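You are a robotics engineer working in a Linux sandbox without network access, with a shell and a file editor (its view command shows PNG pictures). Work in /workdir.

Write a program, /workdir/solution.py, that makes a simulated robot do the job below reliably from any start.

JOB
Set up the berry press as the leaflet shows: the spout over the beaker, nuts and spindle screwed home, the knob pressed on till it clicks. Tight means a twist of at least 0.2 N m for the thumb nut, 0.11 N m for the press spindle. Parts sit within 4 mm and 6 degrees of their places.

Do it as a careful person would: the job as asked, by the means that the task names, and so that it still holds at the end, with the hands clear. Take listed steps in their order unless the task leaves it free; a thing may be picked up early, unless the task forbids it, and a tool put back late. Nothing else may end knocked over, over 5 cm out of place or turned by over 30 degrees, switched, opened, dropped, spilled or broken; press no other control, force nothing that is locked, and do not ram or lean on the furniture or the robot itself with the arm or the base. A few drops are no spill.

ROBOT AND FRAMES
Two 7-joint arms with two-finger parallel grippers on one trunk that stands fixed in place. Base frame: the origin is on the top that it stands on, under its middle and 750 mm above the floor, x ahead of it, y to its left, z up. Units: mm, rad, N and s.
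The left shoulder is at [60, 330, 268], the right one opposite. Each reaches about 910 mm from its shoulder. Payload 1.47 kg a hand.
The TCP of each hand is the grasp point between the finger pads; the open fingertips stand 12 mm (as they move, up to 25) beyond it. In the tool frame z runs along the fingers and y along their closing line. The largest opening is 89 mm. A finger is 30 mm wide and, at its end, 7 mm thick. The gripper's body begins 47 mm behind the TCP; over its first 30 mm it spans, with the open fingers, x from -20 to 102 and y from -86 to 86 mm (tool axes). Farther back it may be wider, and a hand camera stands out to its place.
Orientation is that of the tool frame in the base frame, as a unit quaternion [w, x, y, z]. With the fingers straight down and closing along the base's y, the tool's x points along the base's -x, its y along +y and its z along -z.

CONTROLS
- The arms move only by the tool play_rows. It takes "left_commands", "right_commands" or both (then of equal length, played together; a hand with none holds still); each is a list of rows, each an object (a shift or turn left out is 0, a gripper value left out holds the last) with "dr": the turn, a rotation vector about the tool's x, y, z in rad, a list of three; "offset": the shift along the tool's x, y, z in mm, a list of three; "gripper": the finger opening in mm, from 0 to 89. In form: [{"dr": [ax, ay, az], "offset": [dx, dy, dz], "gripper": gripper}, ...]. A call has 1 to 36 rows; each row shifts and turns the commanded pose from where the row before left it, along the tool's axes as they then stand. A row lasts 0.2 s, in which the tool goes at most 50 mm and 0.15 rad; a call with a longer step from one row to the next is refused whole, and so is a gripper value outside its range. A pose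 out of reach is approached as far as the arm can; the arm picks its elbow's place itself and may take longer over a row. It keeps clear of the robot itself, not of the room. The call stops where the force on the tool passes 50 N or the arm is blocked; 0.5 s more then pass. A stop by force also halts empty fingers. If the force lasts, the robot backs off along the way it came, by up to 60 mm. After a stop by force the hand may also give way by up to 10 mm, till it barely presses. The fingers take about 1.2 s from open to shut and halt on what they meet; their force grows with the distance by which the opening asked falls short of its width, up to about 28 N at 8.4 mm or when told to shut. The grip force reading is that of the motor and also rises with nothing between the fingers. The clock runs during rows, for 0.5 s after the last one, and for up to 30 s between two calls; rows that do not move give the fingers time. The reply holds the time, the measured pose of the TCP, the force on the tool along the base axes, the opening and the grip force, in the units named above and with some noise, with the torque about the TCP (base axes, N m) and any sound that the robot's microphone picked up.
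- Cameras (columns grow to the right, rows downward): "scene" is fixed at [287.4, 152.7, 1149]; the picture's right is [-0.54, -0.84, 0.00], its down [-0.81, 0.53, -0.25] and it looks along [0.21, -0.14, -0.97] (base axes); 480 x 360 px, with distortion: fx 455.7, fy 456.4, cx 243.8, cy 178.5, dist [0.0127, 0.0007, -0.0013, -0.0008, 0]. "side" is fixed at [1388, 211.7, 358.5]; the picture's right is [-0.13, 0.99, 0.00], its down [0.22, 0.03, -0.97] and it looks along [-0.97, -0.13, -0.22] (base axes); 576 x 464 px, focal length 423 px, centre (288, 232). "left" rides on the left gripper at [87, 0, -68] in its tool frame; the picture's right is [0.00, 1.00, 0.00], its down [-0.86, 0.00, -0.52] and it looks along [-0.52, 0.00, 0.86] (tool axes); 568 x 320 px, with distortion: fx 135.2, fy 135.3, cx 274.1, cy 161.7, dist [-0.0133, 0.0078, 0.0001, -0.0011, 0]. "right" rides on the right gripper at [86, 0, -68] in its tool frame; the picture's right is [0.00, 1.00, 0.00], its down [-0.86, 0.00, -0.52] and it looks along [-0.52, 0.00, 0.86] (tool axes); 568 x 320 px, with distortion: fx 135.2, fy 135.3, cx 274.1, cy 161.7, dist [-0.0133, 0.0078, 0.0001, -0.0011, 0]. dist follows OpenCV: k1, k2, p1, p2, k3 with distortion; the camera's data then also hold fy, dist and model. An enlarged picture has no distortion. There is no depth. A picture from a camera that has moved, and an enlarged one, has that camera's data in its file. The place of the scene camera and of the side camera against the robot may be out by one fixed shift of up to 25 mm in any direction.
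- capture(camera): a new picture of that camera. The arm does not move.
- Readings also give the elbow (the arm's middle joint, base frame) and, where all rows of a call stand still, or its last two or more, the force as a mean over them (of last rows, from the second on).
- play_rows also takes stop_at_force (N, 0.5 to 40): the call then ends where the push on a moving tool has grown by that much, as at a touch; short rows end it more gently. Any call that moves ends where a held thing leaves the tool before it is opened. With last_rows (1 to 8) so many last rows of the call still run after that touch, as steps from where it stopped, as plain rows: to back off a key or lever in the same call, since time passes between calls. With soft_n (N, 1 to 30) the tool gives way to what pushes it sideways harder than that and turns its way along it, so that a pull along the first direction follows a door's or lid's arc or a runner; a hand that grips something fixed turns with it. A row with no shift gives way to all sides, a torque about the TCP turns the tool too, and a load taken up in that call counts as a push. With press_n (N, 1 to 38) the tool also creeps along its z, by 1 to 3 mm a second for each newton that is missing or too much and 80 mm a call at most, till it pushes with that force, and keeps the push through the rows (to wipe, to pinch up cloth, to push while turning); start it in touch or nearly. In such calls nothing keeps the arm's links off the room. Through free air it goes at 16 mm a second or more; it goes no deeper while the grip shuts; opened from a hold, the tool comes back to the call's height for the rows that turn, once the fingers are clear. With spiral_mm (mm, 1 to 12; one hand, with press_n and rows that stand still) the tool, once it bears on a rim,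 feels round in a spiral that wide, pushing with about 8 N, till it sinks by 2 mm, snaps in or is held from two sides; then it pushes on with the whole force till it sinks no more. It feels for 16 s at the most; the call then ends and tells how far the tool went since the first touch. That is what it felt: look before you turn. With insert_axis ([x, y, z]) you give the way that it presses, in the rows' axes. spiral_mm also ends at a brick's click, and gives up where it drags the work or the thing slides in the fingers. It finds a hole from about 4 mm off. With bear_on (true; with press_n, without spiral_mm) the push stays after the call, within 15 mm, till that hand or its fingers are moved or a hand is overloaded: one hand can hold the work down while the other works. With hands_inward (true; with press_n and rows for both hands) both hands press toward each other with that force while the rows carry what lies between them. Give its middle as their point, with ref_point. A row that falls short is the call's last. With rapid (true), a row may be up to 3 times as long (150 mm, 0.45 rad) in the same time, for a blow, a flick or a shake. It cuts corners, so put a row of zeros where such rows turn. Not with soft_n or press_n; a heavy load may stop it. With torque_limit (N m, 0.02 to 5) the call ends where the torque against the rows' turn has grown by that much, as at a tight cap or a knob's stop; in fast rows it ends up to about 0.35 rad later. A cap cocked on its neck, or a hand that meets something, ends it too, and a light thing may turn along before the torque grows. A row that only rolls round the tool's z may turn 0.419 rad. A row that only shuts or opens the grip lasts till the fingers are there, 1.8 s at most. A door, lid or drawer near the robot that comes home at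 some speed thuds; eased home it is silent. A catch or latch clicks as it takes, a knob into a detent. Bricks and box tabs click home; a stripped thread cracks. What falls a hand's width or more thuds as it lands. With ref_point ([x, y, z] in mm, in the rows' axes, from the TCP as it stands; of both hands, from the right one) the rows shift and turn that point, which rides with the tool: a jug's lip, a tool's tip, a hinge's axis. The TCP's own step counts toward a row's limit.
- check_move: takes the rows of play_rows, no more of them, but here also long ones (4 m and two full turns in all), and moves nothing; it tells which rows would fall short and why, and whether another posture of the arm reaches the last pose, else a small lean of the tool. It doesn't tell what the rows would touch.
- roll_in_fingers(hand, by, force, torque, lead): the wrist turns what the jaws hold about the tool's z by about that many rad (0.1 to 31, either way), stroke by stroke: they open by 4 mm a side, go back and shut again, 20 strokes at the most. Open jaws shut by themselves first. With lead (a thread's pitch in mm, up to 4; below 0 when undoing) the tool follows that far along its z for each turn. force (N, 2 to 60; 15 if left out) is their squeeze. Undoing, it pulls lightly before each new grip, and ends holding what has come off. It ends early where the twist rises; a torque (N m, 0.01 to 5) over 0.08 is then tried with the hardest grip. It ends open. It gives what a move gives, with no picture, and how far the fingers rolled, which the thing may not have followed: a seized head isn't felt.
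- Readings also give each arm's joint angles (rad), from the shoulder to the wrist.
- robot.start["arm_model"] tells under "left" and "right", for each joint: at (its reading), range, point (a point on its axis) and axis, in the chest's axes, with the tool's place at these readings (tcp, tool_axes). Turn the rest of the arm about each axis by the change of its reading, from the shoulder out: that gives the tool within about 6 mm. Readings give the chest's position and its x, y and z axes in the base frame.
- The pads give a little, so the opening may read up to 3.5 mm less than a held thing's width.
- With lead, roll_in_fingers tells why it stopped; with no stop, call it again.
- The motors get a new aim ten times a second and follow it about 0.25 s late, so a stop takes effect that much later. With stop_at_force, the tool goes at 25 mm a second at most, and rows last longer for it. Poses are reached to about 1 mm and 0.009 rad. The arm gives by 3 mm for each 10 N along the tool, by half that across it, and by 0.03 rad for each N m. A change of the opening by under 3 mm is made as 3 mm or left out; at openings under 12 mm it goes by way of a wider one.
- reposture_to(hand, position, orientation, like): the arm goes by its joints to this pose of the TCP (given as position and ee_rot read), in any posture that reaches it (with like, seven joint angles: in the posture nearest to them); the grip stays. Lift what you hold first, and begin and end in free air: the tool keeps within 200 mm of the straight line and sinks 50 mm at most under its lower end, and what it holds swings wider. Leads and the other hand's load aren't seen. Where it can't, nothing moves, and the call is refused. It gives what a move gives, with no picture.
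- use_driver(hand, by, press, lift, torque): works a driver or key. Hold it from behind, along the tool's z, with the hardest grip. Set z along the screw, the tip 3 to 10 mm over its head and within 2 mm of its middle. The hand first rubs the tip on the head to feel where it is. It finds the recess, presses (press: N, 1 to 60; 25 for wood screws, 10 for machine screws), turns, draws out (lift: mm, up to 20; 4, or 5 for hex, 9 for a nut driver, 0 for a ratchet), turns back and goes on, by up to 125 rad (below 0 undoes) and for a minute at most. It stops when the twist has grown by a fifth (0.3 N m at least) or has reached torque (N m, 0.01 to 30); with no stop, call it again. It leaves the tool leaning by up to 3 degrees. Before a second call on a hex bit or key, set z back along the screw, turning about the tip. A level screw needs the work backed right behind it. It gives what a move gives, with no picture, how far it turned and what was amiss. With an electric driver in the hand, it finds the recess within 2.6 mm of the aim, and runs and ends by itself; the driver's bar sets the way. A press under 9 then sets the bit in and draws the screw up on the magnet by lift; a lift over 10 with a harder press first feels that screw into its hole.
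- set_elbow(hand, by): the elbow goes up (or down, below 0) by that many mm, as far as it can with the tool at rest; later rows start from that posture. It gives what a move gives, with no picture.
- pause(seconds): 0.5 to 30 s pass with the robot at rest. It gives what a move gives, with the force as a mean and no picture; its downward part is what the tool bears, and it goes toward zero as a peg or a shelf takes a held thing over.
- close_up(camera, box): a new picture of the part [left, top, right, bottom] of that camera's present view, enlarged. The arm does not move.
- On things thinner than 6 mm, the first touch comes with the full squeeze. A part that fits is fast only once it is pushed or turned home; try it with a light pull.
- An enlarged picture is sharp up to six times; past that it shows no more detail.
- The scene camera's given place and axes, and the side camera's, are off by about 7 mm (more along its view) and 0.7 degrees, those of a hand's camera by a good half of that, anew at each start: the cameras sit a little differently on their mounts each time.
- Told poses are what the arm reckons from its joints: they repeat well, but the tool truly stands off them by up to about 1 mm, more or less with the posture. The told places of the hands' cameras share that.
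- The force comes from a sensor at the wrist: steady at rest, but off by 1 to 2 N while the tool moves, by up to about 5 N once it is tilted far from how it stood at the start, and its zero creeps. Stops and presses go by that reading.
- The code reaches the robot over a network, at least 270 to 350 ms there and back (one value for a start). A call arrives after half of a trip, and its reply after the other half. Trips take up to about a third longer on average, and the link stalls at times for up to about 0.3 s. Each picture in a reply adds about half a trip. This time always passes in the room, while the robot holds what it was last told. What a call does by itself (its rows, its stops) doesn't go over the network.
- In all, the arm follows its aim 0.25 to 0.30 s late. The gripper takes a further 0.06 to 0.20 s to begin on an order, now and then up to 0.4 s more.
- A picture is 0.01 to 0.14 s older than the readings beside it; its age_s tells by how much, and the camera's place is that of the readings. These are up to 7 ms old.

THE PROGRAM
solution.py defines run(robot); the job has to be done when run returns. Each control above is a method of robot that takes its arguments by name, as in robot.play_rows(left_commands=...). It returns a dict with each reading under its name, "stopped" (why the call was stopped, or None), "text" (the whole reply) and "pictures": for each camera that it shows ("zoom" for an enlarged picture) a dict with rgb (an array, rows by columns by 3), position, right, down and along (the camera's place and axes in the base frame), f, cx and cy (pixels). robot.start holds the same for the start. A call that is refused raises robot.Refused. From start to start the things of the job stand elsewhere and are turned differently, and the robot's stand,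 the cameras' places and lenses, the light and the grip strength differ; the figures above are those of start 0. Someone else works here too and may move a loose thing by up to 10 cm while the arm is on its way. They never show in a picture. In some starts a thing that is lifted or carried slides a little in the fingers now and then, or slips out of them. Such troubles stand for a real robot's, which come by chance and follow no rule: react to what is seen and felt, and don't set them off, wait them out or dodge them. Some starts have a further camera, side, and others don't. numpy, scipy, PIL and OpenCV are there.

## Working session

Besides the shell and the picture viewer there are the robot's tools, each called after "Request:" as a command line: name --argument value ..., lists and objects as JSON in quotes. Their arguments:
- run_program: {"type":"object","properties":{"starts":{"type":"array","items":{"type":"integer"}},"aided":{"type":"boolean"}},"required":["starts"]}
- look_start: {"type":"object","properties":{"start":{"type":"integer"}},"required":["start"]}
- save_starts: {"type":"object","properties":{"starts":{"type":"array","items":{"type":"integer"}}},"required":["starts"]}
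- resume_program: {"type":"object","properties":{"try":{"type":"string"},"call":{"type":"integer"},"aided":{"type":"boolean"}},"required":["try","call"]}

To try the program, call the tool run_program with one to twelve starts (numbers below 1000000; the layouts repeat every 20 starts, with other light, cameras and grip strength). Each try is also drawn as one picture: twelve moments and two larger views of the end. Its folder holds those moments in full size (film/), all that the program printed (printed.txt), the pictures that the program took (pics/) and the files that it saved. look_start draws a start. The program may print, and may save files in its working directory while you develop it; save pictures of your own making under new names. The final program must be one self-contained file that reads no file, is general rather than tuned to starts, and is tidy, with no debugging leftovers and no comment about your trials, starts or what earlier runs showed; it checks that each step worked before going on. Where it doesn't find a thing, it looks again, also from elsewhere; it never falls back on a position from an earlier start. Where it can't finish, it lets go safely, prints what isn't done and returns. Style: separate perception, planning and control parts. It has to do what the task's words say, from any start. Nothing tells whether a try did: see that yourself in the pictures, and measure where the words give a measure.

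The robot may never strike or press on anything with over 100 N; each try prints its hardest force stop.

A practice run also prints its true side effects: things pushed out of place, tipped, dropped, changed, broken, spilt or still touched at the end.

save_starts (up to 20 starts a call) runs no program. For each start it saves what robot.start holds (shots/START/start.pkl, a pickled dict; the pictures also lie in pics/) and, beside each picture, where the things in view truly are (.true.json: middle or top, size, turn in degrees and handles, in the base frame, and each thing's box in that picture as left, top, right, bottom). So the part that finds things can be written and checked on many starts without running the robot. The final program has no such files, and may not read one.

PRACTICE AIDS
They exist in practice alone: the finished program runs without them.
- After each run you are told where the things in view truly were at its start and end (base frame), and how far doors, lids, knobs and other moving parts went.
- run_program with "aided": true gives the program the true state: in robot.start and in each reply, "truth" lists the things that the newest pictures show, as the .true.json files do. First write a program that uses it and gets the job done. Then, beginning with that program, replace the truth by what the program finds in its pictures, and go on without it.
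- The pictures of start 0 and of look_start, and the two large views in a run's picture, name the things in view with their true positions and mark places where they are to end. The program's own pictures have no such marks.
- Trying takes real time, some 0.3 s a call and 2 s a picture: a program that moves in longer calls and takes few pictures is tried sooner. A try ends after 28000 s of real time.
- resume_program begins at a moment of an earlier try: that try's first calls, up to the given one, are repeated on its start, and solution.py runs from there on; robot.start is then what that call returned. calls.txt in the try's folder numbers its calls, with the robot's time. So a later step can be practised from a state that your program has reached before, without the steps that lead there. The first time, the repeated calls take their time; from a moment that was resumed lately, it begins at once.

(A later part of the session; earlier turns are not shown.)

```bash
cd /workdir && ls && wc -l src/* && cat src/00_head* src/10_geometry* src/15_shapes*
```

```text
__pycache__
build.py
dv.py
lab.py
m1.py
m2.py
m3.py
m4.py
mont.py
pics
runs
shots
sol.py
solution.py
src
start0
t1.py
t2.py
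t3.py
t4.py
t5.py
t6.py
t7.py
tf.py
tg.py
th.py
tmp
to.py
tp.py
tp2.py
tq.py
ts.py
tv.py
vis.py
x_dbg.py
x_exp.py
x_gather.py
x_off.py
   13 src/00_head.py
  160 src/10_geometry.py
  166 src/15_shapes.py
  222 src/17_things.py
  208 src/20_fit.py
  181 src/25_find.py
  229 src/30_plan.py
  137 src/40_control.py
  109 src/50_scout.py
  239 src/60_job.py
 1664 total
"""Sets up the berry press as its leaflet shows.

Order of work: beaker, juice pan, basket, pressing plate, cross beam, two thumb nuts,
spindle, star knob.  The file has five parts: geometry, perception, planning, control
and the job itself.  Units are mm, rad, N and s, in the robot's base frame.
"""
import copy
from dataclasses import dataclass, field, replace
from typing import Callable

import cv2
import numpy as np
from scipy.spatial.transform import Rotation
# ======================================================================================
# Geometry
# ======================================================================================

X, Y, Z = np.eye(3)
CORNERS = np.array([(x, y, z) for x in (-1, 1) for y in (-1, 1) for z in (-1, 1)])


def vec(x, y, z):
    return np.array([x, y, z], float)


def unit(v):
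    return v / np.linalg.norm(v)


def turn(rotation_vector):
    """The rotation matrix of a rotation vector."""
    return cv2.Rodrigues(np.asarray(rotation_vector, float))[0]


def turn_of(matrix):
    """The rotation vector of a rotation matrix."""
    return Rotation.from_matrix(matrix).as_rotvec()


def heading(angle):
    return vec(np.cos(angle), np.sin(angle), 0)


def bearing(v):
    return float(np.arctan2(v[1], v[0]))


def wrap(angle, period=2 * np.pi):
    return (angle + period / 2) % period - period / 2


def flat_distance(a, b):
    return float(np.hypot(a[0] - b[0], a[1] - b[1]))


class Pose:
    """A rigid placement: a position p and a rotation matrix R."""

    def __init__(self, p=(0, 0, 0), R=None):
        self.p = np.array(p, float)
        self.R = np.eye(3) if R is None else np.array(R, float)

    @staticmethod
    def upright(p, yaw=0.0):
        return Pose(p, turn(Z * yaw))

    def __matmul__(self, other):
        if isinstance(other, Pose):
            return Pose(self.R @ other.p + self.p, self.R @ other.R)
        return np.asarray(other, float) @ self.R.T + self.p

    def inverse(self):
        return Pose(-self.R.T @ self.p, self.R.T)

    def shifted(self, by):
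        return Pose(self.p + by, self.R)

    def at_height(self, z):
        return Pose(vec(self.p[0], self.p[1], z), self.R)

    def nudged(self, twist):
        """Shifted along and turned about its own axes."""
        return self @ Pose(twist[:3], turn(twist[3:]))

    def toward(self, other, share):
        spin = turn(turn_of(self.R.T @ other.R) * share)
        return Pose(self.p + share * (other.p - self.p), self.R @ spin)

    def gap(self, other):
        """The distance and the angle to another pose."""
        return np.linalg.norm(other.p - self.p), np.linalg.norm(turn_of(self.R.T @ other.R))

    def turned(self, angle):
        """Turned about its own z."""
        return Pose(self.p, self.R @ turn(Z * angle))

    @property
    def yaw(self):
        return bearing(self.R[:, 0])

    @property
    def tilt(self):
        return float(np.arccos(np.clip(self.R[2, 2], -1, 1)))


class Solid:
    """A box, or a cylinder along its own z with an optional bore, for clearance and for hiding."""

    def __init__(self, pose, half, bore=None):
        self.pose, self.half, self.bore = pose, np.array(half, float), bore

    @staticmethod
    def box(xs, ys, zs):
        bounds = np.sort(np.array([xs, ys, zs], float), axis=1)
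        return Solid(Pose(bounds.mean(1)), np.diff(bounds, axis=1)[:, 0] / 2)

    @staticmethod
    def cylinder(radius, zs, x=0.0, y=0.0, bore=-np.inf):
        return Solid(Pose((x, y, np.mean(zs))), (radius, radius, (zs[1] - zs[0]) / 2), bore)

    def at(self, pose):
        return Solid(pose @ self.pose, self.half, self.bore)

    def distance(self, points):
        local = np.abs((points - self.pose.p) @ self.pose.R)
        excess = local - self.half
        if self.bore is not None:
            radius = np.hypot(local[:, 0], local[:, 1])
            excess = np.c_[np.maximum(radius - self.half[0], self.bore - radius), excess[:, 2]]
        return np.linalg.norm(np.maximum(excess, 0), axis=1) + np.minimum(excess.max(1), 0)

    def gap(self, spheres):
        """The smallest gap to spheres, given as rows of x, y, z and radius."""
        return float((self.distance(spheres[:, :3]) - spheres[:, 3]).min())

    def hides(self, eye, points):
        """Which of the points lie behind this solid as seen from the eye."""
        start = (eye - self.pose.p) @ self.pose.R
        ray = (points - eye) @ self.pose.R + 1e-9
        low, high = (-self.half - start) / ray, (self.half - start) / ray
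        enter = np.maximum(np.minimum(low, high).max(-1), 0)
        leave = np.minimum(np.maximum(low, high).min(-1), 0.99)
        if self.bore is None:
            return enter < leave
        square = (ray[:, :2] ** 2).sum(1)
        middle = -(ray[:, :2] @ start[:2]) / square
        miss = start[:2] @ start[:2] - square * middle ** 2
        outer, inner = (np.sqrt(np.maximum(r ** 2 - miss, 0) / square) for r in (self.half[0], max(self.bore, 0)))
        enter, leave = np.maximum(enter, middle - outer), np.minimum(leave, middle + outer)
        return (enter < leave) & ((enter < middle - inner) | (leave > middle + inner))


def hidden_by(solids, eye, points):
    hidden = np.zeros(len(points), bool)
    for solid in solids:
        hidden |= solid.hides(eye, points)
    return hidden


def spheres_at(pose, spheres):
    return np.c_[pose @ spheres[:, :3], spheres[:, 3]]


def looking_down(azimuth, lean=0.0):
    """The tool's rotation with the fingers down and the camera toward the azimuth.

    A positive lean turns the fingers toward the camera's side, about their closing line.
    """
    return turn(Z * azimuth) @ np.diag([1.0, -1.0, -1.0]) @ turn(Y * lean)


def all_round(count):
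    return np.arange(count) * 2 * np.pi / count
# ======================================================================================
# Geometry: outlines.  An outline is a function of the eye's place in a thing's own frame
# that gives the points and tangents of the edges seen from there.
# ======================================================================================

MAT_TOP, MAT_HALF_LENGTH, MAT_FRONT, MAT_BACK = 12.0, 420.0, -230.0, 120.0
BOARD_TOP, DISH_FLOOR, DISH_RIM = 28.3, 72.0, 76.0
POST_OFFSET, POST_RADIUS, POST_SHOULDER, STUD_TOP = 88.0, 7.5, 161.6, 189.0
RECESS = vec(0, -94.6, 24.0)
BLOCK_PLACE, BLOCK_HEIGHT = vec(170, 65, MAT_TOP), 22.0
SPOUT_HEIGHT, SPOUT_RADIUS = 13.3, 4.2
BEAM_THICKNESS, KNOB_HEIGHT = 14.0, 26.0
THREAD_LENGTH, HEX_TOP, SPINDLE_LENGTH, HEX_CORNER = 50.0, 66.0, 77.0, 12.7


def curves(*pieces):
    return np.vstack([p[0] for p in pieces]), np.vstack([p[1] for p in pieces])


def only(piece, keep):
    return piece[0][keep], piece[1][keep]


def arc(centre, radius, count, middle=0.0, half=np.pi):
    angles = middle + half * ((np.arange(count) + 0.5) / count * 2 - 1)
    cos, sin = np.cos(angles), np.sin(angles)
    return centre + radius * np.c_[cos, sin, 0 * cos], np.c_[-sin, cos, 0 * cos]


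def segment(a, b, count):
    shares = (np.arange(count)[:, None] + 0.5) / count
    return a + shares * (b - a), np.tile(unit(b - a), (count, 1))


def polygon(corners, count):
    return curves(*[segment(a, b, count) for a, b in zip(corners, np.roll(corners, -1, 0))])


def facing(eye, contour):
    """The part of a level, anticlockwise contour whose wall faces the eye."""
    points, tangents = contour
    return only(contour, ((eye - points) * np.cross(tangents, Z)).sum(1) > 0)


def prism(eye, contour, bottom, top):
    """The upper and lower edges of a level contour drawn out from bottom to top."""
    upper, lower = (contour[0] + Z * top, contour[1]), (contour[0] + Z * bottom, contour[1])
    return curves(upper if eye[2] > top else facing(eye, upper), lower if eye[2] < bottom else facing(eye, lower))


def flanks(eye, a, b, radius, count):
    """The two silhouette lines of the cylinder from a to b."""
    axis = unit(b - a)
    out = eye - a - axis * ((eye - a) @ axis)
    lean = radius / max(np.linalg.norm(out), 1e-6)
    if lean >= 0.9:
        return np.zeros((0, 3)), np.zeros((0, 3))
    offsets = [radius * (lean * unit(out) + side * np.sqrt(1 - lean ** 2) * np.cross(axis, unit(out)))
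               for side in (-1, 1)]
    return curves(*[segment(a + o, b + o, count) for o in offsets])


def drum(eye, radius, bottom, top, count):
    return curves(prism(eye, arc(0 * Z, radius, count), bottom, top),
                  flanks(eye, Z * bottom, Z * top, radius, max(int(count * (top - bottom) / radius / 9), 2)))


def outside(eye, piece, *solids):
    """A piece of an outline without what the solids hide."""
    return only(piece, ~hidden_by(solids, eye, piece[0]))


def placed(outline, pose):
    """The outline of a thing that stands at a pose in another frame."""
    def in_frame(eye):
        points, tangents = outline(pose.inverse() @ eye)
        return pose @ points, tangents @ pose.R.T
    return in_frame


def stud_outline(eye):
    """A post's upper end; the origin is on the table under it."""
    shoulder = outside(eye, arc(Z * POST_SHOULDER, POST_RADIUS, 16), Solid.cylinder(4, (POST_SHOULDER, STUD_TOP)))
    return curves(shoulder, arc(Z * STUD_TOP, 3.0, 8),
                  flanks(eye, Z * 100, Z * 160, POST_RADIUS, 10), flanks(eye, Z * 168, Z * 186, 4.0, 6))


def studs_outline(eye):
    return curves(*[placed(stud_outline, Pose(X * x))(eye) for x in (-POST_OFFSET, POST_OFFSET)])


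def dish_outline(eye):
    return curves(arc(Z * DISH_RIM, 67, 60), arc(Z * DISH_RIM, 63.1, 60))


def board_outline(eye):
    z = BOARD_TOP
    edges = curves(segment(vec(-100, -127, z), vec(100, -127, z), 24), segment(vec(-100, 77, z), vec(100, 77, z), 24),
                   segment(vec(-112, -115, z), vec(-112, 65, z), 20), segment(vec(112, -115, z), vec(112, 65, z), 20),
                   arc(vec(0, RECESS[1], z), 24.1, 36))
    return outside(eye, edges, Solid.cylinder(70, (DISH_RIM - 12, DISH_RIM)))


def stand_outline(eye):
    """The bare stand: origin on the table under its spindle axis, posts along x, recess at -y."""
    return curves(board_outline(eye), dish_outline(eye), studs_outline(eye))


def block_outline(eye):
    square = polygon(20.0 * np.array([[1, 1, 0], [-1, 1, 0], [-1, -1, 0], [1, -1, 0]]), 12)
    return curves(prism(eye, square, 0, BLOCK_HEIGHT), arc(Z * BLOCK_HEIGHT, 7.35, 24))


def beaker_outline(eye):
    return curves(drum(eye, 23, 0, 40, 48), arc(Z * 40, 20, 48))


def pan_outline(eye):
    """The spout points along -y."""
    spout = flanks(eye, vec(0, -63, SPOUT_HEIGHT), vec(0, -91, SPOUT_HEIGHT), SPOUT_RADIUS, 20)
    return curves(drum(eye, 62, 0, 24, 72), arc(Z * 24, 59, 72), outside(eye, spout, Solid.cylinder(62, (0, 24))))


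def basket_outline(eye):
    return curves(drum(eye, 45, 3, 60, 64), arc(Z * 60, 42, 64))


def plate_outline(eye):
    disc = outside(eye, drum(eye, 40.5, 0, 5, 72), Solid.cylinder(11.5, (5, 35.7)))
    return curves(disc, arc(Z * 35.7, 11, 20), flanks(eye, Z * 13, Z * 35, 11, 6))


def beam_outline(eye):
    """The beam lies along x."""
    angles = np.linspace(0.9, np.pi - 0.9, 12)
    boss = (np.c_[35.7 * np.cos(angles), 19.7 * np.sin(angles), 0 * angles],
            np.array([unit(vec(-35.7 * np.sin(a), 19.7 * np.cos(a), 0)) for a in angles]))
    half = curves(arc(X * POST_OFFSET, 12.7, 14, 0, np.pi / 2), segment(vec(86, 13, 0), vec(30, 13, 0), 14), boss,
                  segment(vec(-30, 13, 0), vec(-86, 13, 0), 14))
    holes = [arc(vec(x, 0, BEAM_THICKNESS), r, 16) for x, r in ((-POST_OFFSET, 4.4), (0, 7.1), (POST_OFFSET, 4.4))]
    return curves(prism(eye, curves(half, (-half[0], -half[1])), 0, BEAM_THICKNESS), *holes)


def nut_outline(eye):
    return curves(drum(eye, 13.85, 5, 16, 42), arc(Z * 16, 4.2, 18))


def knob_outline(eye):
    """One of the six lobes points along x."""
    star = curves(*[arc(18 * heading(a), 8.5, 12, a, 1.45) for a in all_round(6)])
    return outside(eye, prism(eye, star, 11.4, 26), Solid.cylinder(18, (11.4, 25.5)))


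def spindle_outline(eye):
    """The origin is at the thread's tip, z runs to the pin, and a corner of the hexagon points along x."""
    corners = np.array([HEX_CORNER * heading(a) for a in all_round(6)])
    lit = ((eye - corners) * (corners + np.roll(corners, -1, 0))).sum(1) > 0
    ridges = [segment(c + Z * THREAD_LENGTH, c + Z * HEX_TOP, 5) for c in corners[lit | np.roll(lit, 1)]]
    head = curves(prism(eye, polygon(corners, 6), THREAD_LENGTH, HEX_TOP), *ridges)
    shading = [flanks(eye, Z * 2, Z * (THREAD_LENGTH - 2), radius, 12) for radius in (2.0, 5.3)]
    ends = curves(*shading, facing(eye, arc(Z * 0.5, 5.2, 12)),
                  flanks(eye, Z * HEX_TOP, Z * (SPINDLE_LENGTH - 1), 5, 5),
                  prism(eye, arc(0 * Z, 4.2, 14), SPINDLE_LENGTH, SPINDLE_LENGTH))
    pin, thread = Solid.cylinder(5, (HEX_TOP, SPINDLE_LENGTH)), Solid.cylinder(6, (0, THREAD_LENGTH))
    return curves(outside(eye, head, pin, thread),
                  outside(eye, ends, Solid.cylinder(HEX_CORNER - 1, (THREAD_LENGTH, HEX_TOP))))
```

```bash
cd /workdir && cat src/17_things* src/20_fit*
```

```text
# ======================================================================================
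# Geometry: the hand, the parts and where they belong
# ======================================================================================

PAD_HALF_WIDTH = 15.0


def finger_reach(opening):
    """How far the fingertips stand beyond the TCP; they swing on 55 mm links."""
    return np.sqrt(55 ** 2 - (opening / 2 - 9) ** 2) - 30


def hand_solids(opening):
    """What hides things from the hand's own camera, in the tool frame."""
    tip, inner = finger_reach(opening) + 1, opening / 2 - 0.5
    solids = [Solid.box((-38, 38), (-52, 52), (-150, -46))]
    for side in (-1, 1):
        solids += [Solid.box((-16, 16), (side * inner, side * (inner + 8.5)), (tip - 43, tip)),
                   Solid.box((-10, 10), (side * inner, side * (inner + 16)), (tip - 43, tip - 9)),
                   Solid.box((-19, 19), (side * inner, side * (inner + 22)), (-50, tip - 34)),
                   Solid.box((-14, 14), (0, side * (inner + 50)), (-70, tip - 50))]
    return solids


def hand_spheres(opening):
    """The room that the hand takes, in the tool frame."""
    tip, inner = finger_reach(opening), opening / 2
    spheres = [(92, 0, -87, 26), (60, 0, -115, 20), (-49, 0, -105, 25), (0, 0, -130, 42), (0, 0, -180, 46)]
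    for side in (-1, 1):
        spheres += [(x, side * (inner + 3.5), tip - back, 3.5) for x in (-11.5, 0, 11.5) for back in (3.5, 14, 26, 38)]
        spheres += [(0, side * (inner + 7), tip - back, 8) for back in (16, 28)]
        spheres += [(0, side * (inner + 10), tip - 42, 15), (0, side * (inner / 2 + 36), -45, 17),
                    (0, side * (inner / 2 + 44), -62, 18), (0, side * 22, -80, 34)]
    return np.array(spheres, float)


@dataclass
class Grip:
    """A way to hold a part: the tool's pose and the pads' contact in the part's frame."""
    pose: Pose
    contact: np.ndarray
    width: float
    opening: float
    cost: float


def grip_from_above(contact, floor, width, opening, azimuth=0.0, lean=0.0, cost=0.0):
    """floor is the height that the lowest corner of a finger goes down to."""
    R = looking_down(azimuth, np.radians(lean))
    tip_height = floor + PAD_HALF_WIDTH * abs(np.sin(np.radians(lean)))
    tip = contact + R[:, 2] * (tip_height - contact[2]) / R[2, 2]
    return Grip(Pose(tip - R[:, 2] * finger_reach(width), R), contact, width, opening, cost)


def grips_across(contact, floor, width, cost=0.0):
    """Grips from outside: straight or leaning, with a roomy or a tight opening."""
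    return [grip_from_above(contact, floor, width, width + room, 0, lean, cost + abs(lean) / 12 + (room < 10))
            for lean in (0, 15, -15, 30, -30) for room in (15, 8)]


def grips_on_wall(radius, height, floor, angles):
    return [grip_from_above(radius * heading(a) + Z * height, floor, 5, 18, a + side * np.pi / 2)
            for a in angles for side in (-1, 1)]


def grips_on_lying(rest, contact, width, leans, azimuths=(0.0, np.pi), cost=0.0):
    """Grips on a part that lies on its side, given in its own frame."""
    grips = [grip_from_above(rest @ contact, 1.5, width, width + room, azimuth, lean,
                             cost + abs(lean - leans[0]) / 12 + (room < 10))
             for azimuth in azimuths for lean in leans for room in (12, 7)]
    return [replace(grip, pose=rest.inverse() @ grip.pose, contact=contact) for grip in grips]


@dataclass(eq=False)
class Kind:
    """What is known of a thing.  Its frame stands at its foot, with z along its axis.

    symmetry tells in how many turns about z it looks the same, 0 for a round thing.
    rest is how it lies on the mat: its pose over an upright frame there, and the height of
    the edges that it then shows best from above.  plain is the support that its outline
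    needs for a sighting, and texture the size of the detail that is blurred away first.
    """
    name: str
    outline: Callable
    solids: list
    symmetry: int = 1
    grips: list = field(default_factory=list)
    rest: tuple = None
    plain: float = 0.6
    texture: float = 0.0

    @property
    def turns(self):
        return all_round(self.symmetry or 24)

    @property
    def top_view(self):
        """Its edges from straight above as it rests."""
        return placed(self.outline, self.rest[0])(Z * 5000)

    @property
    def radius(self):
        return np.linalg.norm(self.top_view[0][:, :2], axis=1).max()

    def bounds(self, pose, margin):
        """Points all round it as it stands at a pose."""
        return pose @ np.vstack([solid.pose @ (CORNERS * (solid.half + margin)) for solid in self.solids])


UPRIGHT = Pose()
LYING = Pose((-38.3, 0, 5.97), turn(Y * np.radians(84.5)))

STAND = Kind("stand", stand_outline, [
    Solid.box((-112, 112), (-127, 77), (MAT_TOP, BOARD_TOP)), Solid.cylinder(40, (BOARD_TOP, 62)),
    Solid.cylinder(67, (62, DISH_FLOOR)), Solid.cylinder(67, (DISH_FLOOR, DISH_RIM), bore=63),
    *[Solid.cylinder(radius, (BOARD_TOP, top), x) for x in (-POST_OFFSET, POST_OFFSET)
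      for radius, top in ((14, 36.5), (POST_RADIUS, POST_SHOULDER), (4, STUD_TOP))]],
    rest=(Pose(-Z * MAT_TOP), DISH_RIM - MAT_TOP), plain=0.45)
BLOCK = Kind("block", block_outline, [Solid.box((-20, 20), (-20, 20), (0, BLOCK_HEIGHT))], 4,
             rest=(UPRIGHT, BLOCK_HEIGHT))
BEAKER = Kind("beaker", beaker_outline, [Solid.cylinder(23, (0, 40), bore=20)], 0,
              grips_across(Z * 30, 16, 45), (UPRIGHT, 40), 0.45)
PAN = Kind("pan", pan_outline,
           [Solid.cylinder(62, (0, 24), bore=59), Solid.cylinder(62, (0, 3)), Solid.box((-5, 5), (-92, -62), (9, 18))],
           1, grips_on_wall(59.6, 17, 10, np.radians(np.arange(-60, 241, 15))), (UPRIGHT, 24))
BASKET = Kind("basket", basket_outline, [Solid.cylinder(45, (0, 60), bore=42), Solid.cylinder(45, (0, 42))], 0,
              grips_on_wall(42.1, 52, 45.5, [0]), (UPRIGHT, 60))
PLATE = Kind("plate", plate_outline, [Solid.cylinder(40.5, (0, 5)), Solid.cylinder(11, (5, 35.7))], 0,
             grips_across(Z * 26, 14, 21.6), (UPRIGHT, 5))
BEAM = Kind("beam", beam_outline,
            [Solid.box((-101, 101), (-13, 13), (0, BEAM_THICKNESS)), Solid.cylinder(20, (0, BEAM_THICKNESS))], 2,
            grips_across(Z * 7, 1.5, 39.3) + grips_across(vec(-50, 0, 7), 1.5, 25.6, 3)
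            + grips_across(vec(50, 0, 7), 1.5, 25.6, 3), (UPRIGHT, BEAM_THICKNESS))
NUT = Kind("thumb nut", nut_outline, [Solid.cylinder(14, (0, 16))], 0, grips_across(Z * 10.5, 3, 26.8), (UPRIGHT, 16))
SPINDLE = Kind("spindle", spindle_outline,
               [Solid.cylinder(6, (0, SPINDLE_LENGTH)), Solid.cylinder(HEX_CORNER, (THREAD_LENGTH, HEX_TOP))], 6,
               grips_on_lying(LYING, Z * 58, 24.9, (0, 15, -15, 30, -30))
               + grips_on_lying(LYING, Z * 68, 24.9, (0, 15, -15), cost=2)
               + grips_on_lying(LYING, Z * 29, 11.8, (0, 15, -15), cost=1), (LYING, 11), 0.46, 1.0)
KNOB = Kind("knob", knob_outline, [Solid.cylinder(26, (0, 26))], 6,
            grips_across(Z * 19, 10, 51.9), (UPRIGHT, 26), 0.42)
NUT_TOP_GRIPS = NUT.grips[:2]
SPINDLE_SIDE_GRIPS = grips_on_lying(LYING, Z * 58, 24.9, (-18, -10, -25), [0.0])
SPINDLE_TOP_GRIPS = [grip_from_above(Z * 58, 48, 21.6, 40, np.pi / 2)]

MAT = Solid.box((-MAT_HALF_LENGTH, MAT_HALF_LENGTH), (MAT_FRONT, MAT_BACK), (0, MAT_TOP))
BEHIND_THE_MAT = [Solid(Pose((10, 222, 132), turn(X * -0.53)), (240, 3, 154)),  # the leaflet
                  Solid.box((250, 600), (150, 500), (0, 200))]


@dataclass(eq=False)
class Thing:
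    """A thing in the room; pose is None while its place isn't known."""
    kind: Kind
    pose: Pose = None
    fitted: bool = False

    @property
    def solids(self):
        return [] if self.pose is None else [solid.at(self.pose) for solid in self.kind.solids]


@dataclass
class Thread:
    """travel is the way from first resting on the thread to home, pace the turn in one row."""
    pitch: float
    travel: float
    torque: float
    pace: float


@dataclass(eq=False)
class Seat:
    """Where a part is to be set down, in the frame of the thing that takes it.

    entry is the height above that place at which the two may first touch.  grips are those
    that may bring the part there, and turns are its turns about its z that will do.  Once
    there, it is screwed along a thread, or pressed till it clicks, or just let go.  A part
    that lies on its side is first stood up in the seat named by via.  A part that would
    hide its seat is held to one side by peek while the seat is looked at.
    """
    base: Thing
    place: Pose
    entry: float
    grips: list
    turns: np.ndarray = field(default_factory=lambda: all_round(24))
    thread: Thread = None
    clicks: bool = False
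    via: "Seat" = None
    peek: float = 0.0

    @property
    def pose(self):
        return self.base.pose @ self.place

    def nearest(self, pose):
        """The seated pose that is turned most like the given one."""
        spin = (self.pose.inverse() @ pose).yaw
        return self.pose.turned(spin if len(self.turns) > 2 else min(self.turns, key=lambda a: abs(wrap(a - spin))))


class Workplace:
    """All that is known of the things on the table."""

    def __init__(self):
        self.stand, self.block = Thing(STAND), Thing(BLOCK)
        self.parts = [Thing(kind) for kind in (PAN, BASKET, PLATE, BEAM, KNOB, SPINDLE, NUT, NUT, BEAKER)]
        self.robot_solids = []

    def all_of(self, kind):
        return [part for part in self.parts if part.kind is kind]

    @property
    def loose_parts(self):
        return [part for part in self.parts if not part.fitted]

    def solids(self, *without):
        things = [self.stand, self.block, *self.parts]
        return [solid for thing in things if thing not in without for solid in thing.solids]

    def obstacles(self, *without):
        return self.solids(*without) + self.robot_solids + [solid.at(self.stand.pose) for solid in BEHIND_THE_MAT]
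# ======================================================================================
# Perception: pictures, and the fitting of known outlines to their edges
# ======================================================================================


def camera_pose(picture):
    u, _, vt = np.linalg.svd(np.array([picture[k] for k in ("right", "down", "along")], float).T)
    return Pose(picture["position"], u @ vt)


class View:
    """An enlarged (hence undistorted) picture with its camera.

    mount corrects the told camera pose.  blockers are solids that hide what lies behind them.
    """

    def __init__(self, picture, mount=None, blockers=()):
        self.told = camera_pose(picture)
        self.camera = self.told @ (mount or Pose())
        self.f = float(picture["f"])
        self.centre = np.array([picture["cx"], picture["cy"]], float)
        rgb = np.asarray(picture["rgb"])[..., :3].astype(np.float32)
        self.size = np.array(rgb.shape[1::-1])
        self.blockers = list(blockers)
        self.smooth(16 * np.sqrt(rgb + 4), 0.8)

    def smooth(self, tone, blur):
        self.tone = cv2.GaussianBlur(tone, (0, 0), blur)
        self.grain = max(float(np.median(edge_tensor(self.tone)[2])) ** 0.5, 0.3)
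        self._fields = {}

    def blurred(self, blur):
        view = copy.copy(self)
        if blur > 0:
            view.smooth(self.tone, blur)
        return view

    def behind(self, solids):
        """The same view with more things in the way."""
        view = copy.copy(self)
        view.blockers = self.blockers + solids
        return view

    def project(self, points):
        local = (points - self.camera.p) @ self.camera.R
        return local[..., :2] / np.maximum(local[..., 2:], 1.0) * self.f + self.centre

    def scale(self, point):
        """Pixels per millimetre at a point."""
        return self.f / max((point - self.camera.p) @ self.camera.R[:, 2], 1.0)

    def inside(self, pixels, border=3):
        return ((pixels > border) & (pixels < self.size - 1 - border)).all(-1)

    def shows(self, points):
        seen = self.inside(self.project(points))
        return seen & ~hidden_by(self.blockers, self.camera.p, points) if seen.any() else seen

    def normals(self, points, tangents):
        along = self.project(points + 0.05 * tangents) - self.project(points)
        along /= np.linalg.norm(along, axis=-1, keepdims=True) + 1e-12
        return np.stack([along[..., 1], -along[..., 0]], -1)

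    def field(self, blur):
        blur = round(blur * 2) / 2
        if blur not in self._fields:
            self._fields[blur] = edge_field(cv2.GaussianBlur(self.tone, (0, 0), blur) if blur else self.tone)
        return self._fields[blur]


def sample(image, pixels):
    """Bilinear samples of an image at a two-dimensional array of pixels."""
    if pixels.size == 0:
        return np.zeros(pixels.shape[:2] + image.shape[2:], np.float32)
    pixels = np.clip(pixels, -10, 10000).astype(np.float32)
    return cv2.remap(image, pixels[..., 0], pixels[..., 1], cv2.INTER_LINEAR, borderMode=cv2.BORDER_REPLICATE)


def edge_tensor(image):
    gx = cv2.Sobel(image, cv2.CV_32F, 1, 0, scale=1 / 8)
    gy = cv2.Sobel(image, cv2.CV_32F, 0, 1, scale=1 / 8)
    return (gx * gx - gy * gy).sum(2), 2 * (gx * gy).sum(2), (gx * gx + gy * gy).sum(2)


def edge_field(image, valid=None):
    """Edges as doubled-angle vectors, whose length levels off at 1 on clear edges."""
    c, s, energy = edge_tensor(image)
    floor = 9 * float(np.median(energy if valid is None else energy[valid])) + 0.2
    return np.dstack([c, s]) / (energy + floor)[..., None]


def doubled(normals):
    return np.stack([normals[..., 0] ** 2 - normals[..., 1] ** 2, 2 * normals[..., 0] * normals[..., 1]], -1)


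def placed_outline(outline, pose, view):
    """The points and tangents of an outline that a view shows, in the part's own frame."""
    eye = pose.inverse() @ view.camera.p
    points, tangents = outline(eye)
    end_on = np.abs(((points - eye) * tangents).sum(1)) > 0.9 * np.linalg.norm(points - eye, axis=1)
    return only((points, tangents), view.shows(pose @ points) & ~end_on)


def search(views, outline, pose, spans, spins=(0.0,), step=1.0):
    """The best match among a grid of shifts along a pose's own axes and a list of spins about its z."""
    ticks = [np.arange(-round(span / step), round(span / step) + 1) * step for span in spans]
    shifts = np.stack(np.meshgrid(*ticks), -1).reshape(-1, 3) @ pose.R.T
    scores = np.zeros((len(spins), len(shifts)))
    for view in views:
        edges = view.field(np.clip(0.55 * step * view.scale(pose.p) - 0.5, 0, 5))
        for k, spin in enumerate(spins):
            turned = pose.turned(spin)
            points, tangents = placed_outline(outline, turned, view)
            pixels = view.project(turned @ points + shifts[:, None])
            normals = view.normals(turned @ points, tangents @ turned.R.T)
            scores[k] += ((sample(edges, pixels) * doubled(normals)).sum(-1) * view.inside(pixels)).sum(1)
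    spin, shift = np.unravel_index(scores.argmax(), scores.shape)
    return pose.turned(spins[spin]).shifted(shifts[shift])


@dataclass
class Matches:
    """Outline points, each with the edge pixel found for it along its normal."""
    view: View
    points: np.ndarray
    pixels: np.ndarray
    normals: np.ndarray
    weights: np.ndarray

    def misses(self, pose):
        return ((self.view.project(pose @ self.points) - self.pixels) * self.normals).sum(1)


def match(view, outline, pose, window):
    points, tangents = placed_outline(outline, pose, view)
    pixels = view.project(pose @ points)
    normals = view.normals(pose @ points, tangents @ pose.R.T)
    if len(points) == 0:
        return Matches(view, points, pixels, normals, np.zeros(0))
    offsets = np.arange(-window - 1, window + 1.1, 0.5)
    across = pixels[:, None] + offsets[:, None] * normals[:, None]
    along = np.stack([-normals[:, 1], normals[:, 0]], -1)[:, None]
    profile = sum(sample(view.tone, across + k * along) for k in (-3, -1.5, 0, 1.5, 3)) / 5
    slope = np.linalg.norm(profile[:, 2:] - profile[:, :-2], axis=2)
    before, here, after = slope[:, :-2], slope[:, 1:-1], slope[:, 2:]
    offsets = offsets[2:-2]
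    merit = ((here > before) & (here >= after)) * np.sqrt(here) * np.exp(-(offsets / window) ** 2)
    pick = np.arange(len(points)), merit.argmax(1)
    a, b, c = before[pick], here[pick], after[pick]
    found = merit.max(1) > 0
    offset = np.where(found, offsets[pick[1]] + 0.25 * (a - c) / np.minimum(a - 2 * b + c, -1e-6), 0)
    weights = found * b ** 2 / (b ** 2 + (2.5 * view.grain) ** 2)
    return Matches(view, points, pixels + offset[:, None] * normals, normals, weights)


def solve(matches, pose, prior, freedom, tolerance, mount=None, mount_freedom=np.zeros(6)):
    """Robust least squares for a part's pose and, if wanted, for the camera's mount.

    freedom holds the expected size of the three shifts and three turns from prior, in the
    part's own axes; 0 holds one fixed.
    """
    spread = np.r_[freedom, mount_freedom]
    for _ in range(6):
        rows, misses, weights = [], [], []
        for m in matches:
            if mount is not None:
                m.view.camera = m.view.told @ mount
            camera = m.view.camera
            local = camera.inverse() @ (pose @ m.points)
            depth = np.maximum(local[:, 2:], 1.0)
            pull = m.view.f / depth * np.c_[m.normals, -(m.normals * local[:, :2] / depth).sum(1)]
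            on_part = pull @ camera.R.T @ pose.R
            rows.append(np.c_[on_part, np.cross(m.points, on_part), -pull, -np.cross(local, pull)])
            misses.append(m.misses(pose))
            weights.append(m.weights)
        J, r = np.vstack(rows) * spread, np.concatenate(misses)
        w = np.concatenate(weights) / (1 + (r / tolerance) ** 2) ** 2
        offs = [prior.inverse() @ pose, mount or Pose()]
        strayed = np.concatenate([np.r_[o.p, turn_of(o.R)] for o in offs])
        strayed = np.divide(strayed, spread, out=np.zeros(12), where=spread > 0)
        step = -np.linalg.solve(J.T @ (J * w[:, None]) + np.eye(12), J.T @ (w * r) + strayed) * spread
        pose = pose.nudged(step[:6])
        if mount is not None:
            mount = mount.nudged(step[6:])
    for m in matches:
        if mount is not None:
            m.view.camera = m.view.told @ mount
    return pose, mount


def support(views, outline, pose):
    """The share of an outline's visible points that lie on an edge of their own direction."""
    votes = []
    for view in views:
        points, tangents = placed_outline(outline, pose, view)
        normals = view.normals(pose @ points, tangents @ pose.R.T)
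        edges = sample(view.field(max(0.25 * view.scale(pose.p), 0.5)), view.project(pose @ points)[None])[0]
        votes += list((edges * doubled(normals)).sum(1))
    return float(np.mean(votes)) if len(votes) >= 25 else 0.0


def refine(views, outline, pose, freedom, windows=(6, 4, 3, 2, 2)):
    """Settles an outline on the nearest edges; gives the pose and its support."""
    prior = pose
    for window in windows:
        matches = [match(view, outline, pose, window) for view in views]
        pose, _ = solve(matches, pose, prior, freedom, window / 3)
    return pose, support(views, outline, pose)
```

```bash
cd /workdir && cat src/25_find*
```

```text
# ======================================================================================
# Perception: finding things, and telling exactly where they are
# ======================================================================================

CELL = 1.5
FAINT = 0.3


def locate(views, kind, pose, frame, freedom, spans, spins=(0.0,)):
    """Fits a thing's outline near a pose; gives the fitted pose and its support.

    freedom (see solve), the spans of the search along each axis and its spins about z
    are all meant in the given frame.
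    """
    inner = frame.inverse() @ pose
    outline = placed(kind.outline, inner)
    views = [view.blurred(kind.texture * view.scale(frame.p))
             for view in views if len(placed_outline(outline, frame, view)[0])]
    if not views:
        return pose, 0.0
    frame, score = refine(views, outline, search(views, outline, frame, spans, spins), freedom)
    return frame @ inner, score


def spins_for(kind, sweep):
    """Spins in steps of 1.5 mm at a thing's rim, as far as sweep mm either way."""
    return np.arange(-sweep, sweep + 0.1, 1.5) / kind.radius if kind.symmetry else [0.0]


def centre_spout(views, pose):
    """Turns a pan onto the strip that is least like the ground or a shadow on it; edges alone mislead here."""
    angles, radii = np.radians(np.arange(-20, 20.1, 0.25)), np.arange(70, 91, 1.5)
    points = pose @ (np.array([np.outer(radii, heading(a - np.pi / 2)) for a in angles]) + Z * SPOUT_HEIGHT)
    oddness = np.zeros(len(angles))
    for view in views:
        seen = view.behind([PAN.solids[0].at(pose)]).shows(points.reshape(-1, 3)).reshape(points.shape[:2])
        colours = sample(view.tone, view.project(points))[:, seen.mean(0) > 0.8]
        if colours.size:
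            ground = np.median(colours, 0)
            shade = np.minimum((colours * ground).sum(2) / (ground * ground).sum(1), 1)
            odd = ((colours - shade[..., None] * ground) ** 2).sum(2)
            oddness += (odd / (odd + 150)).sum(1)
    strip = np.ones(2 * round(SPOUT_RADIUS / radii.mean() / (angles[1] - angles[0])) + 1)
    return pose.turned(angles[np.convolve(oddness, strip, "same").argmax()]) if oddness.any() else pose


def locate_part(views, kind, pose):
    """Fits a part that lies or stands near a pose; gives the fitted pose and its support."""
    frame = Pose(np.mean([solid.at(pose).pose.p for solid in kind.solids], 0))
    freedom = (4, 4, 0.5, 0.003, 0.003, 0.1 * bool(kind.symmetry))
    pose, score = locate(views, kind, pose, frame, freedom, (5, 5, 0), spins_for(kind, 6))
    return centre_spout(views, pose) if kind is PAN else pose, score


def locate_in_hand(views, kind, pose, grip, tool, turned_over):
    """Fits a held part.  It may have slid down between the pads, and so also aside once it is turned over."""
    frame = Pose.upright(pose @ grip.contact, bearing(np.cross(tool.R[:, 1], Z)))
    lean = 0.02 if kind is SPINDLE else 0.008
    freedom = (3 if turned_over else 0.1, 1, 4, 0.006, lean, 0.01 * bool(kind.symmetry))
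    return locate(views, kind, pose, frame, freedom, (8 if turned_over else 0, 1, 10))


def locate_seat(views, seat):
    """How far the views have a seat from where it is taken to be, as a motion in the base frame."""
    mouth, base = seat.place.p + Z * seat.entry, seat.base.pose

    def landmarks(eye):
        edges = seat.base.kind.outline(eye)
        return only(edges, np.abs(edges[0][:, 2] - mouth[2]) < 65)

    pose, score = locate(views, replace(seat.base.kind, outline=landmarks), base, Pose(base @ mouth),
                         (1.5, 1.5, 0.5, 0, 0, 0.01), (3, 3, 0))
    return pose @ base.inverse() if score > FAINT else Pose()


def footprint(view, height):
    """The first and the last cell of the part of a level plane that a view takes in."""
    pixels = view.size * [[0, 0], [0, 1], [1, 0], [1, 1]]
    rays = np.c_[(pixels - view.centre) / view.f, np.ones(4)] @ view.camera.R.T
    descent = np.maximum(-rays[:, 2:], 0.55 * np.linalg.norm(rays, axis=1, keepdims=True))
    cells = ((view.camera.p + rays * (view.camera.p[2] - height) / descent)[:, :2] / CELL).astype(int)
    return cells.min(0), cells.max(0)


def level_edges(views, height):
    """The views' edges laid onto a level plane; gives the number of the first cell, and the cells."""
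    bounds = np.array([footprint(view, height) for view in views])
    first = bounds[:, 0].min(0)
    shape = (bounds[:, 1].max(0) - first)[::-1]
    total, count = np.zeros((*shape, 2), np.float32), np.zeros(shape, np.float32)
    for view, (low, high) in zip(views, bounds):
        xs, ys = np.meshgrid(np.arange(low[0], high[0]) * CELL, np.arange(low[1], high[1]) * CELL)
        points = np.dstack([xs, ys, np.full(xs.shape, height)])
        pixels = view.project(points)
        valid = view.inside(pixels, 4)
        if not valid.any():
            continue
        image = sample(cv2.GaussianBlur(view.tone, (0, 0), 0.4 * CELL * view.scale(points[valid].mean(0))), pixels)
        part = np.s_[low[1] - first[1]:high[1] - first[1], low[0] - first[0]:high[0] - first[0]]
        total[part] += edge_field(image, valid) * valid[..., None]
        count[part] += valid
    return first, cv2.GaussianBlur(total / np.maximum(count, 1)[..., None], (0, 0), 0.6)


def template(points, tangents, half):
    cells = np.round(points / CELL).astype(int) + half
    image = np.zeros((2 * half + 1, 2 * half + 1, 2), np.float32)
    np.add.at(image, (cells[:, 1], cells[:, 0]), doubled(np.cross(tangents, Z)) / len(points))
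    return image


def candidates(views, kind, count, allowed=lambda spots: np.ones(len(spots), bool)):
    """The poses, at allowed spots, in which a thing's level edges best match those in the views."""
    rest, level = kind.rest
    first, edges = level_edges(views, MAT_TOP + level)
    points, tangents = kind.top_view
    points, tangents = only((points, tangents), (np.abs(points[:, 2] - level) < 8) & (np.abs(tangents[:, 2]) < 0.5))
    half = int(np.linalg.norm(points[:, :2], axis=1).max() / CELL) + 2
    edges = np.pad(edges, ((half, half), (half, half), (0, 0)))
    looks_round = np.abs((points * tangents).sum(1)).max() < 0.1
    yaws = [0.0] if looks_round else np.arange(0, 2 * np.pi / (1 if rest.tilt > 0.1 else kind.symmetry), 3 / half)
    scores, best_yaws = -np.inf, 0.0
    for yaw in yaws:
        R = turn(Z * yaw)
        score = cv2.matchTemplate(edges, template(points @ R.T, tangents @ R.T, half), cv2.TM_CCORR)
        scores, best_yaws = np.maximum(scores, score), np.where(score > scores, yaw, best_yaws)
    rows, columns = np.nonzero((scores == cv2.dilate(scores, np.ones((13, 13)))) & (scores > 0.3 * scores.max()))
    spots = np.c_[(np.c_[columns, rows] + first) * CELL, np.full(len(rows), MAT_TOP)]
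    free = np.nonzero(allowed(spots))[0]
    for k in free[np.argsort(-scores[rows[free], columns[free]])][:count]:
        pose = Pose.upright(spots[k], best_yaws[rows[k], columns[k]]) @ rest
        if looks_round and kind.symmetry:
            near = [view for view in views if len(placed_outline(kind.outline, pose, view)[0])]
            pose = search(near, kind.outline, pose, (2, 2, 0), all_round(120), 2.0)
        yield pose


def best_sighting(sightings, least):
    pose, score = max(sightings, key=lambda sighting: sighting[1], default=(None, 0.0))
    return pose if score > least else None


def find_stand(view):
    """The stand's pose, or None."""
    poses = [search([view], stand_outline, pose, (6, 6, 12), (-0.02, 0, 0.02), 1.5)
             for pose in candidates([view], STAND, 3)]
    freedom = (5, 5, 10, 0.01, 0.01, 0.03)
    return best_sighting([refine([view], stand_outline, pose, freedom, (3, 2, 2)) for pose in poses], STAND.plain)


def find_part(views, part, workplace):
    """A part's pose: where it was, or else wherever on the mat the views show one of its kind; or None."""
    kind, others = part.kind, workplace.solids(part)
    views = [view.behind(others) for view in views]

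    def allowed(spots):
        room = np.min([solid.distance(spots + 2 * Z) for solid in others], 0)
        return (room > kind.solids[0].half[:2].min() - 4) & (MAT.at(workplace.stand.pose).distance(spots) < 35)

    there = part.pose and best_sighting([locate_part(views, kind, part.pose)], kind.plain)
    if there:
        return there
    poses = candidates(views, kind, 12 if kind.texture else 4, allowed)
    return best_sighting([locate_part(views, kind, pose) for pose in poses], kind.plain)


def calibrate(views, stands):
    """The stand's pose, the hand camera's true place against its told one, and their support.

    views show the stand from several sides, and stands are its poses as each has them.
    """
    matches = [match(view, stand_outline, stand, 2) for view, stand in zip(views, stands)]
    prior = Pose.upright(np.mean([stand.p for stand in stands], 0) * [1, 1, 0], stands[0].yaw)
    freedom, mount_freedom = (20, 20, 0, 0, 0, 0.05), (4, 4, 6, 0.007, 0.007, 0.007)
    stand, mount = prior, Pose()
    for tolerance in (50, 10, 3, 1):
        stand, mount = solve(matches, stand, prior, freedom, tolerance, mount, mount_freedom)
    for window in (3, 2):
        matches = [match(view, stand_outline, stand, window) for view in views]
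        stand, mount = solve(matches, stand, prior, freedom, window / 3, mount, mount_freedom)
    return stand, mount, min(support([view], stand_outline, stand) for view in views)
```

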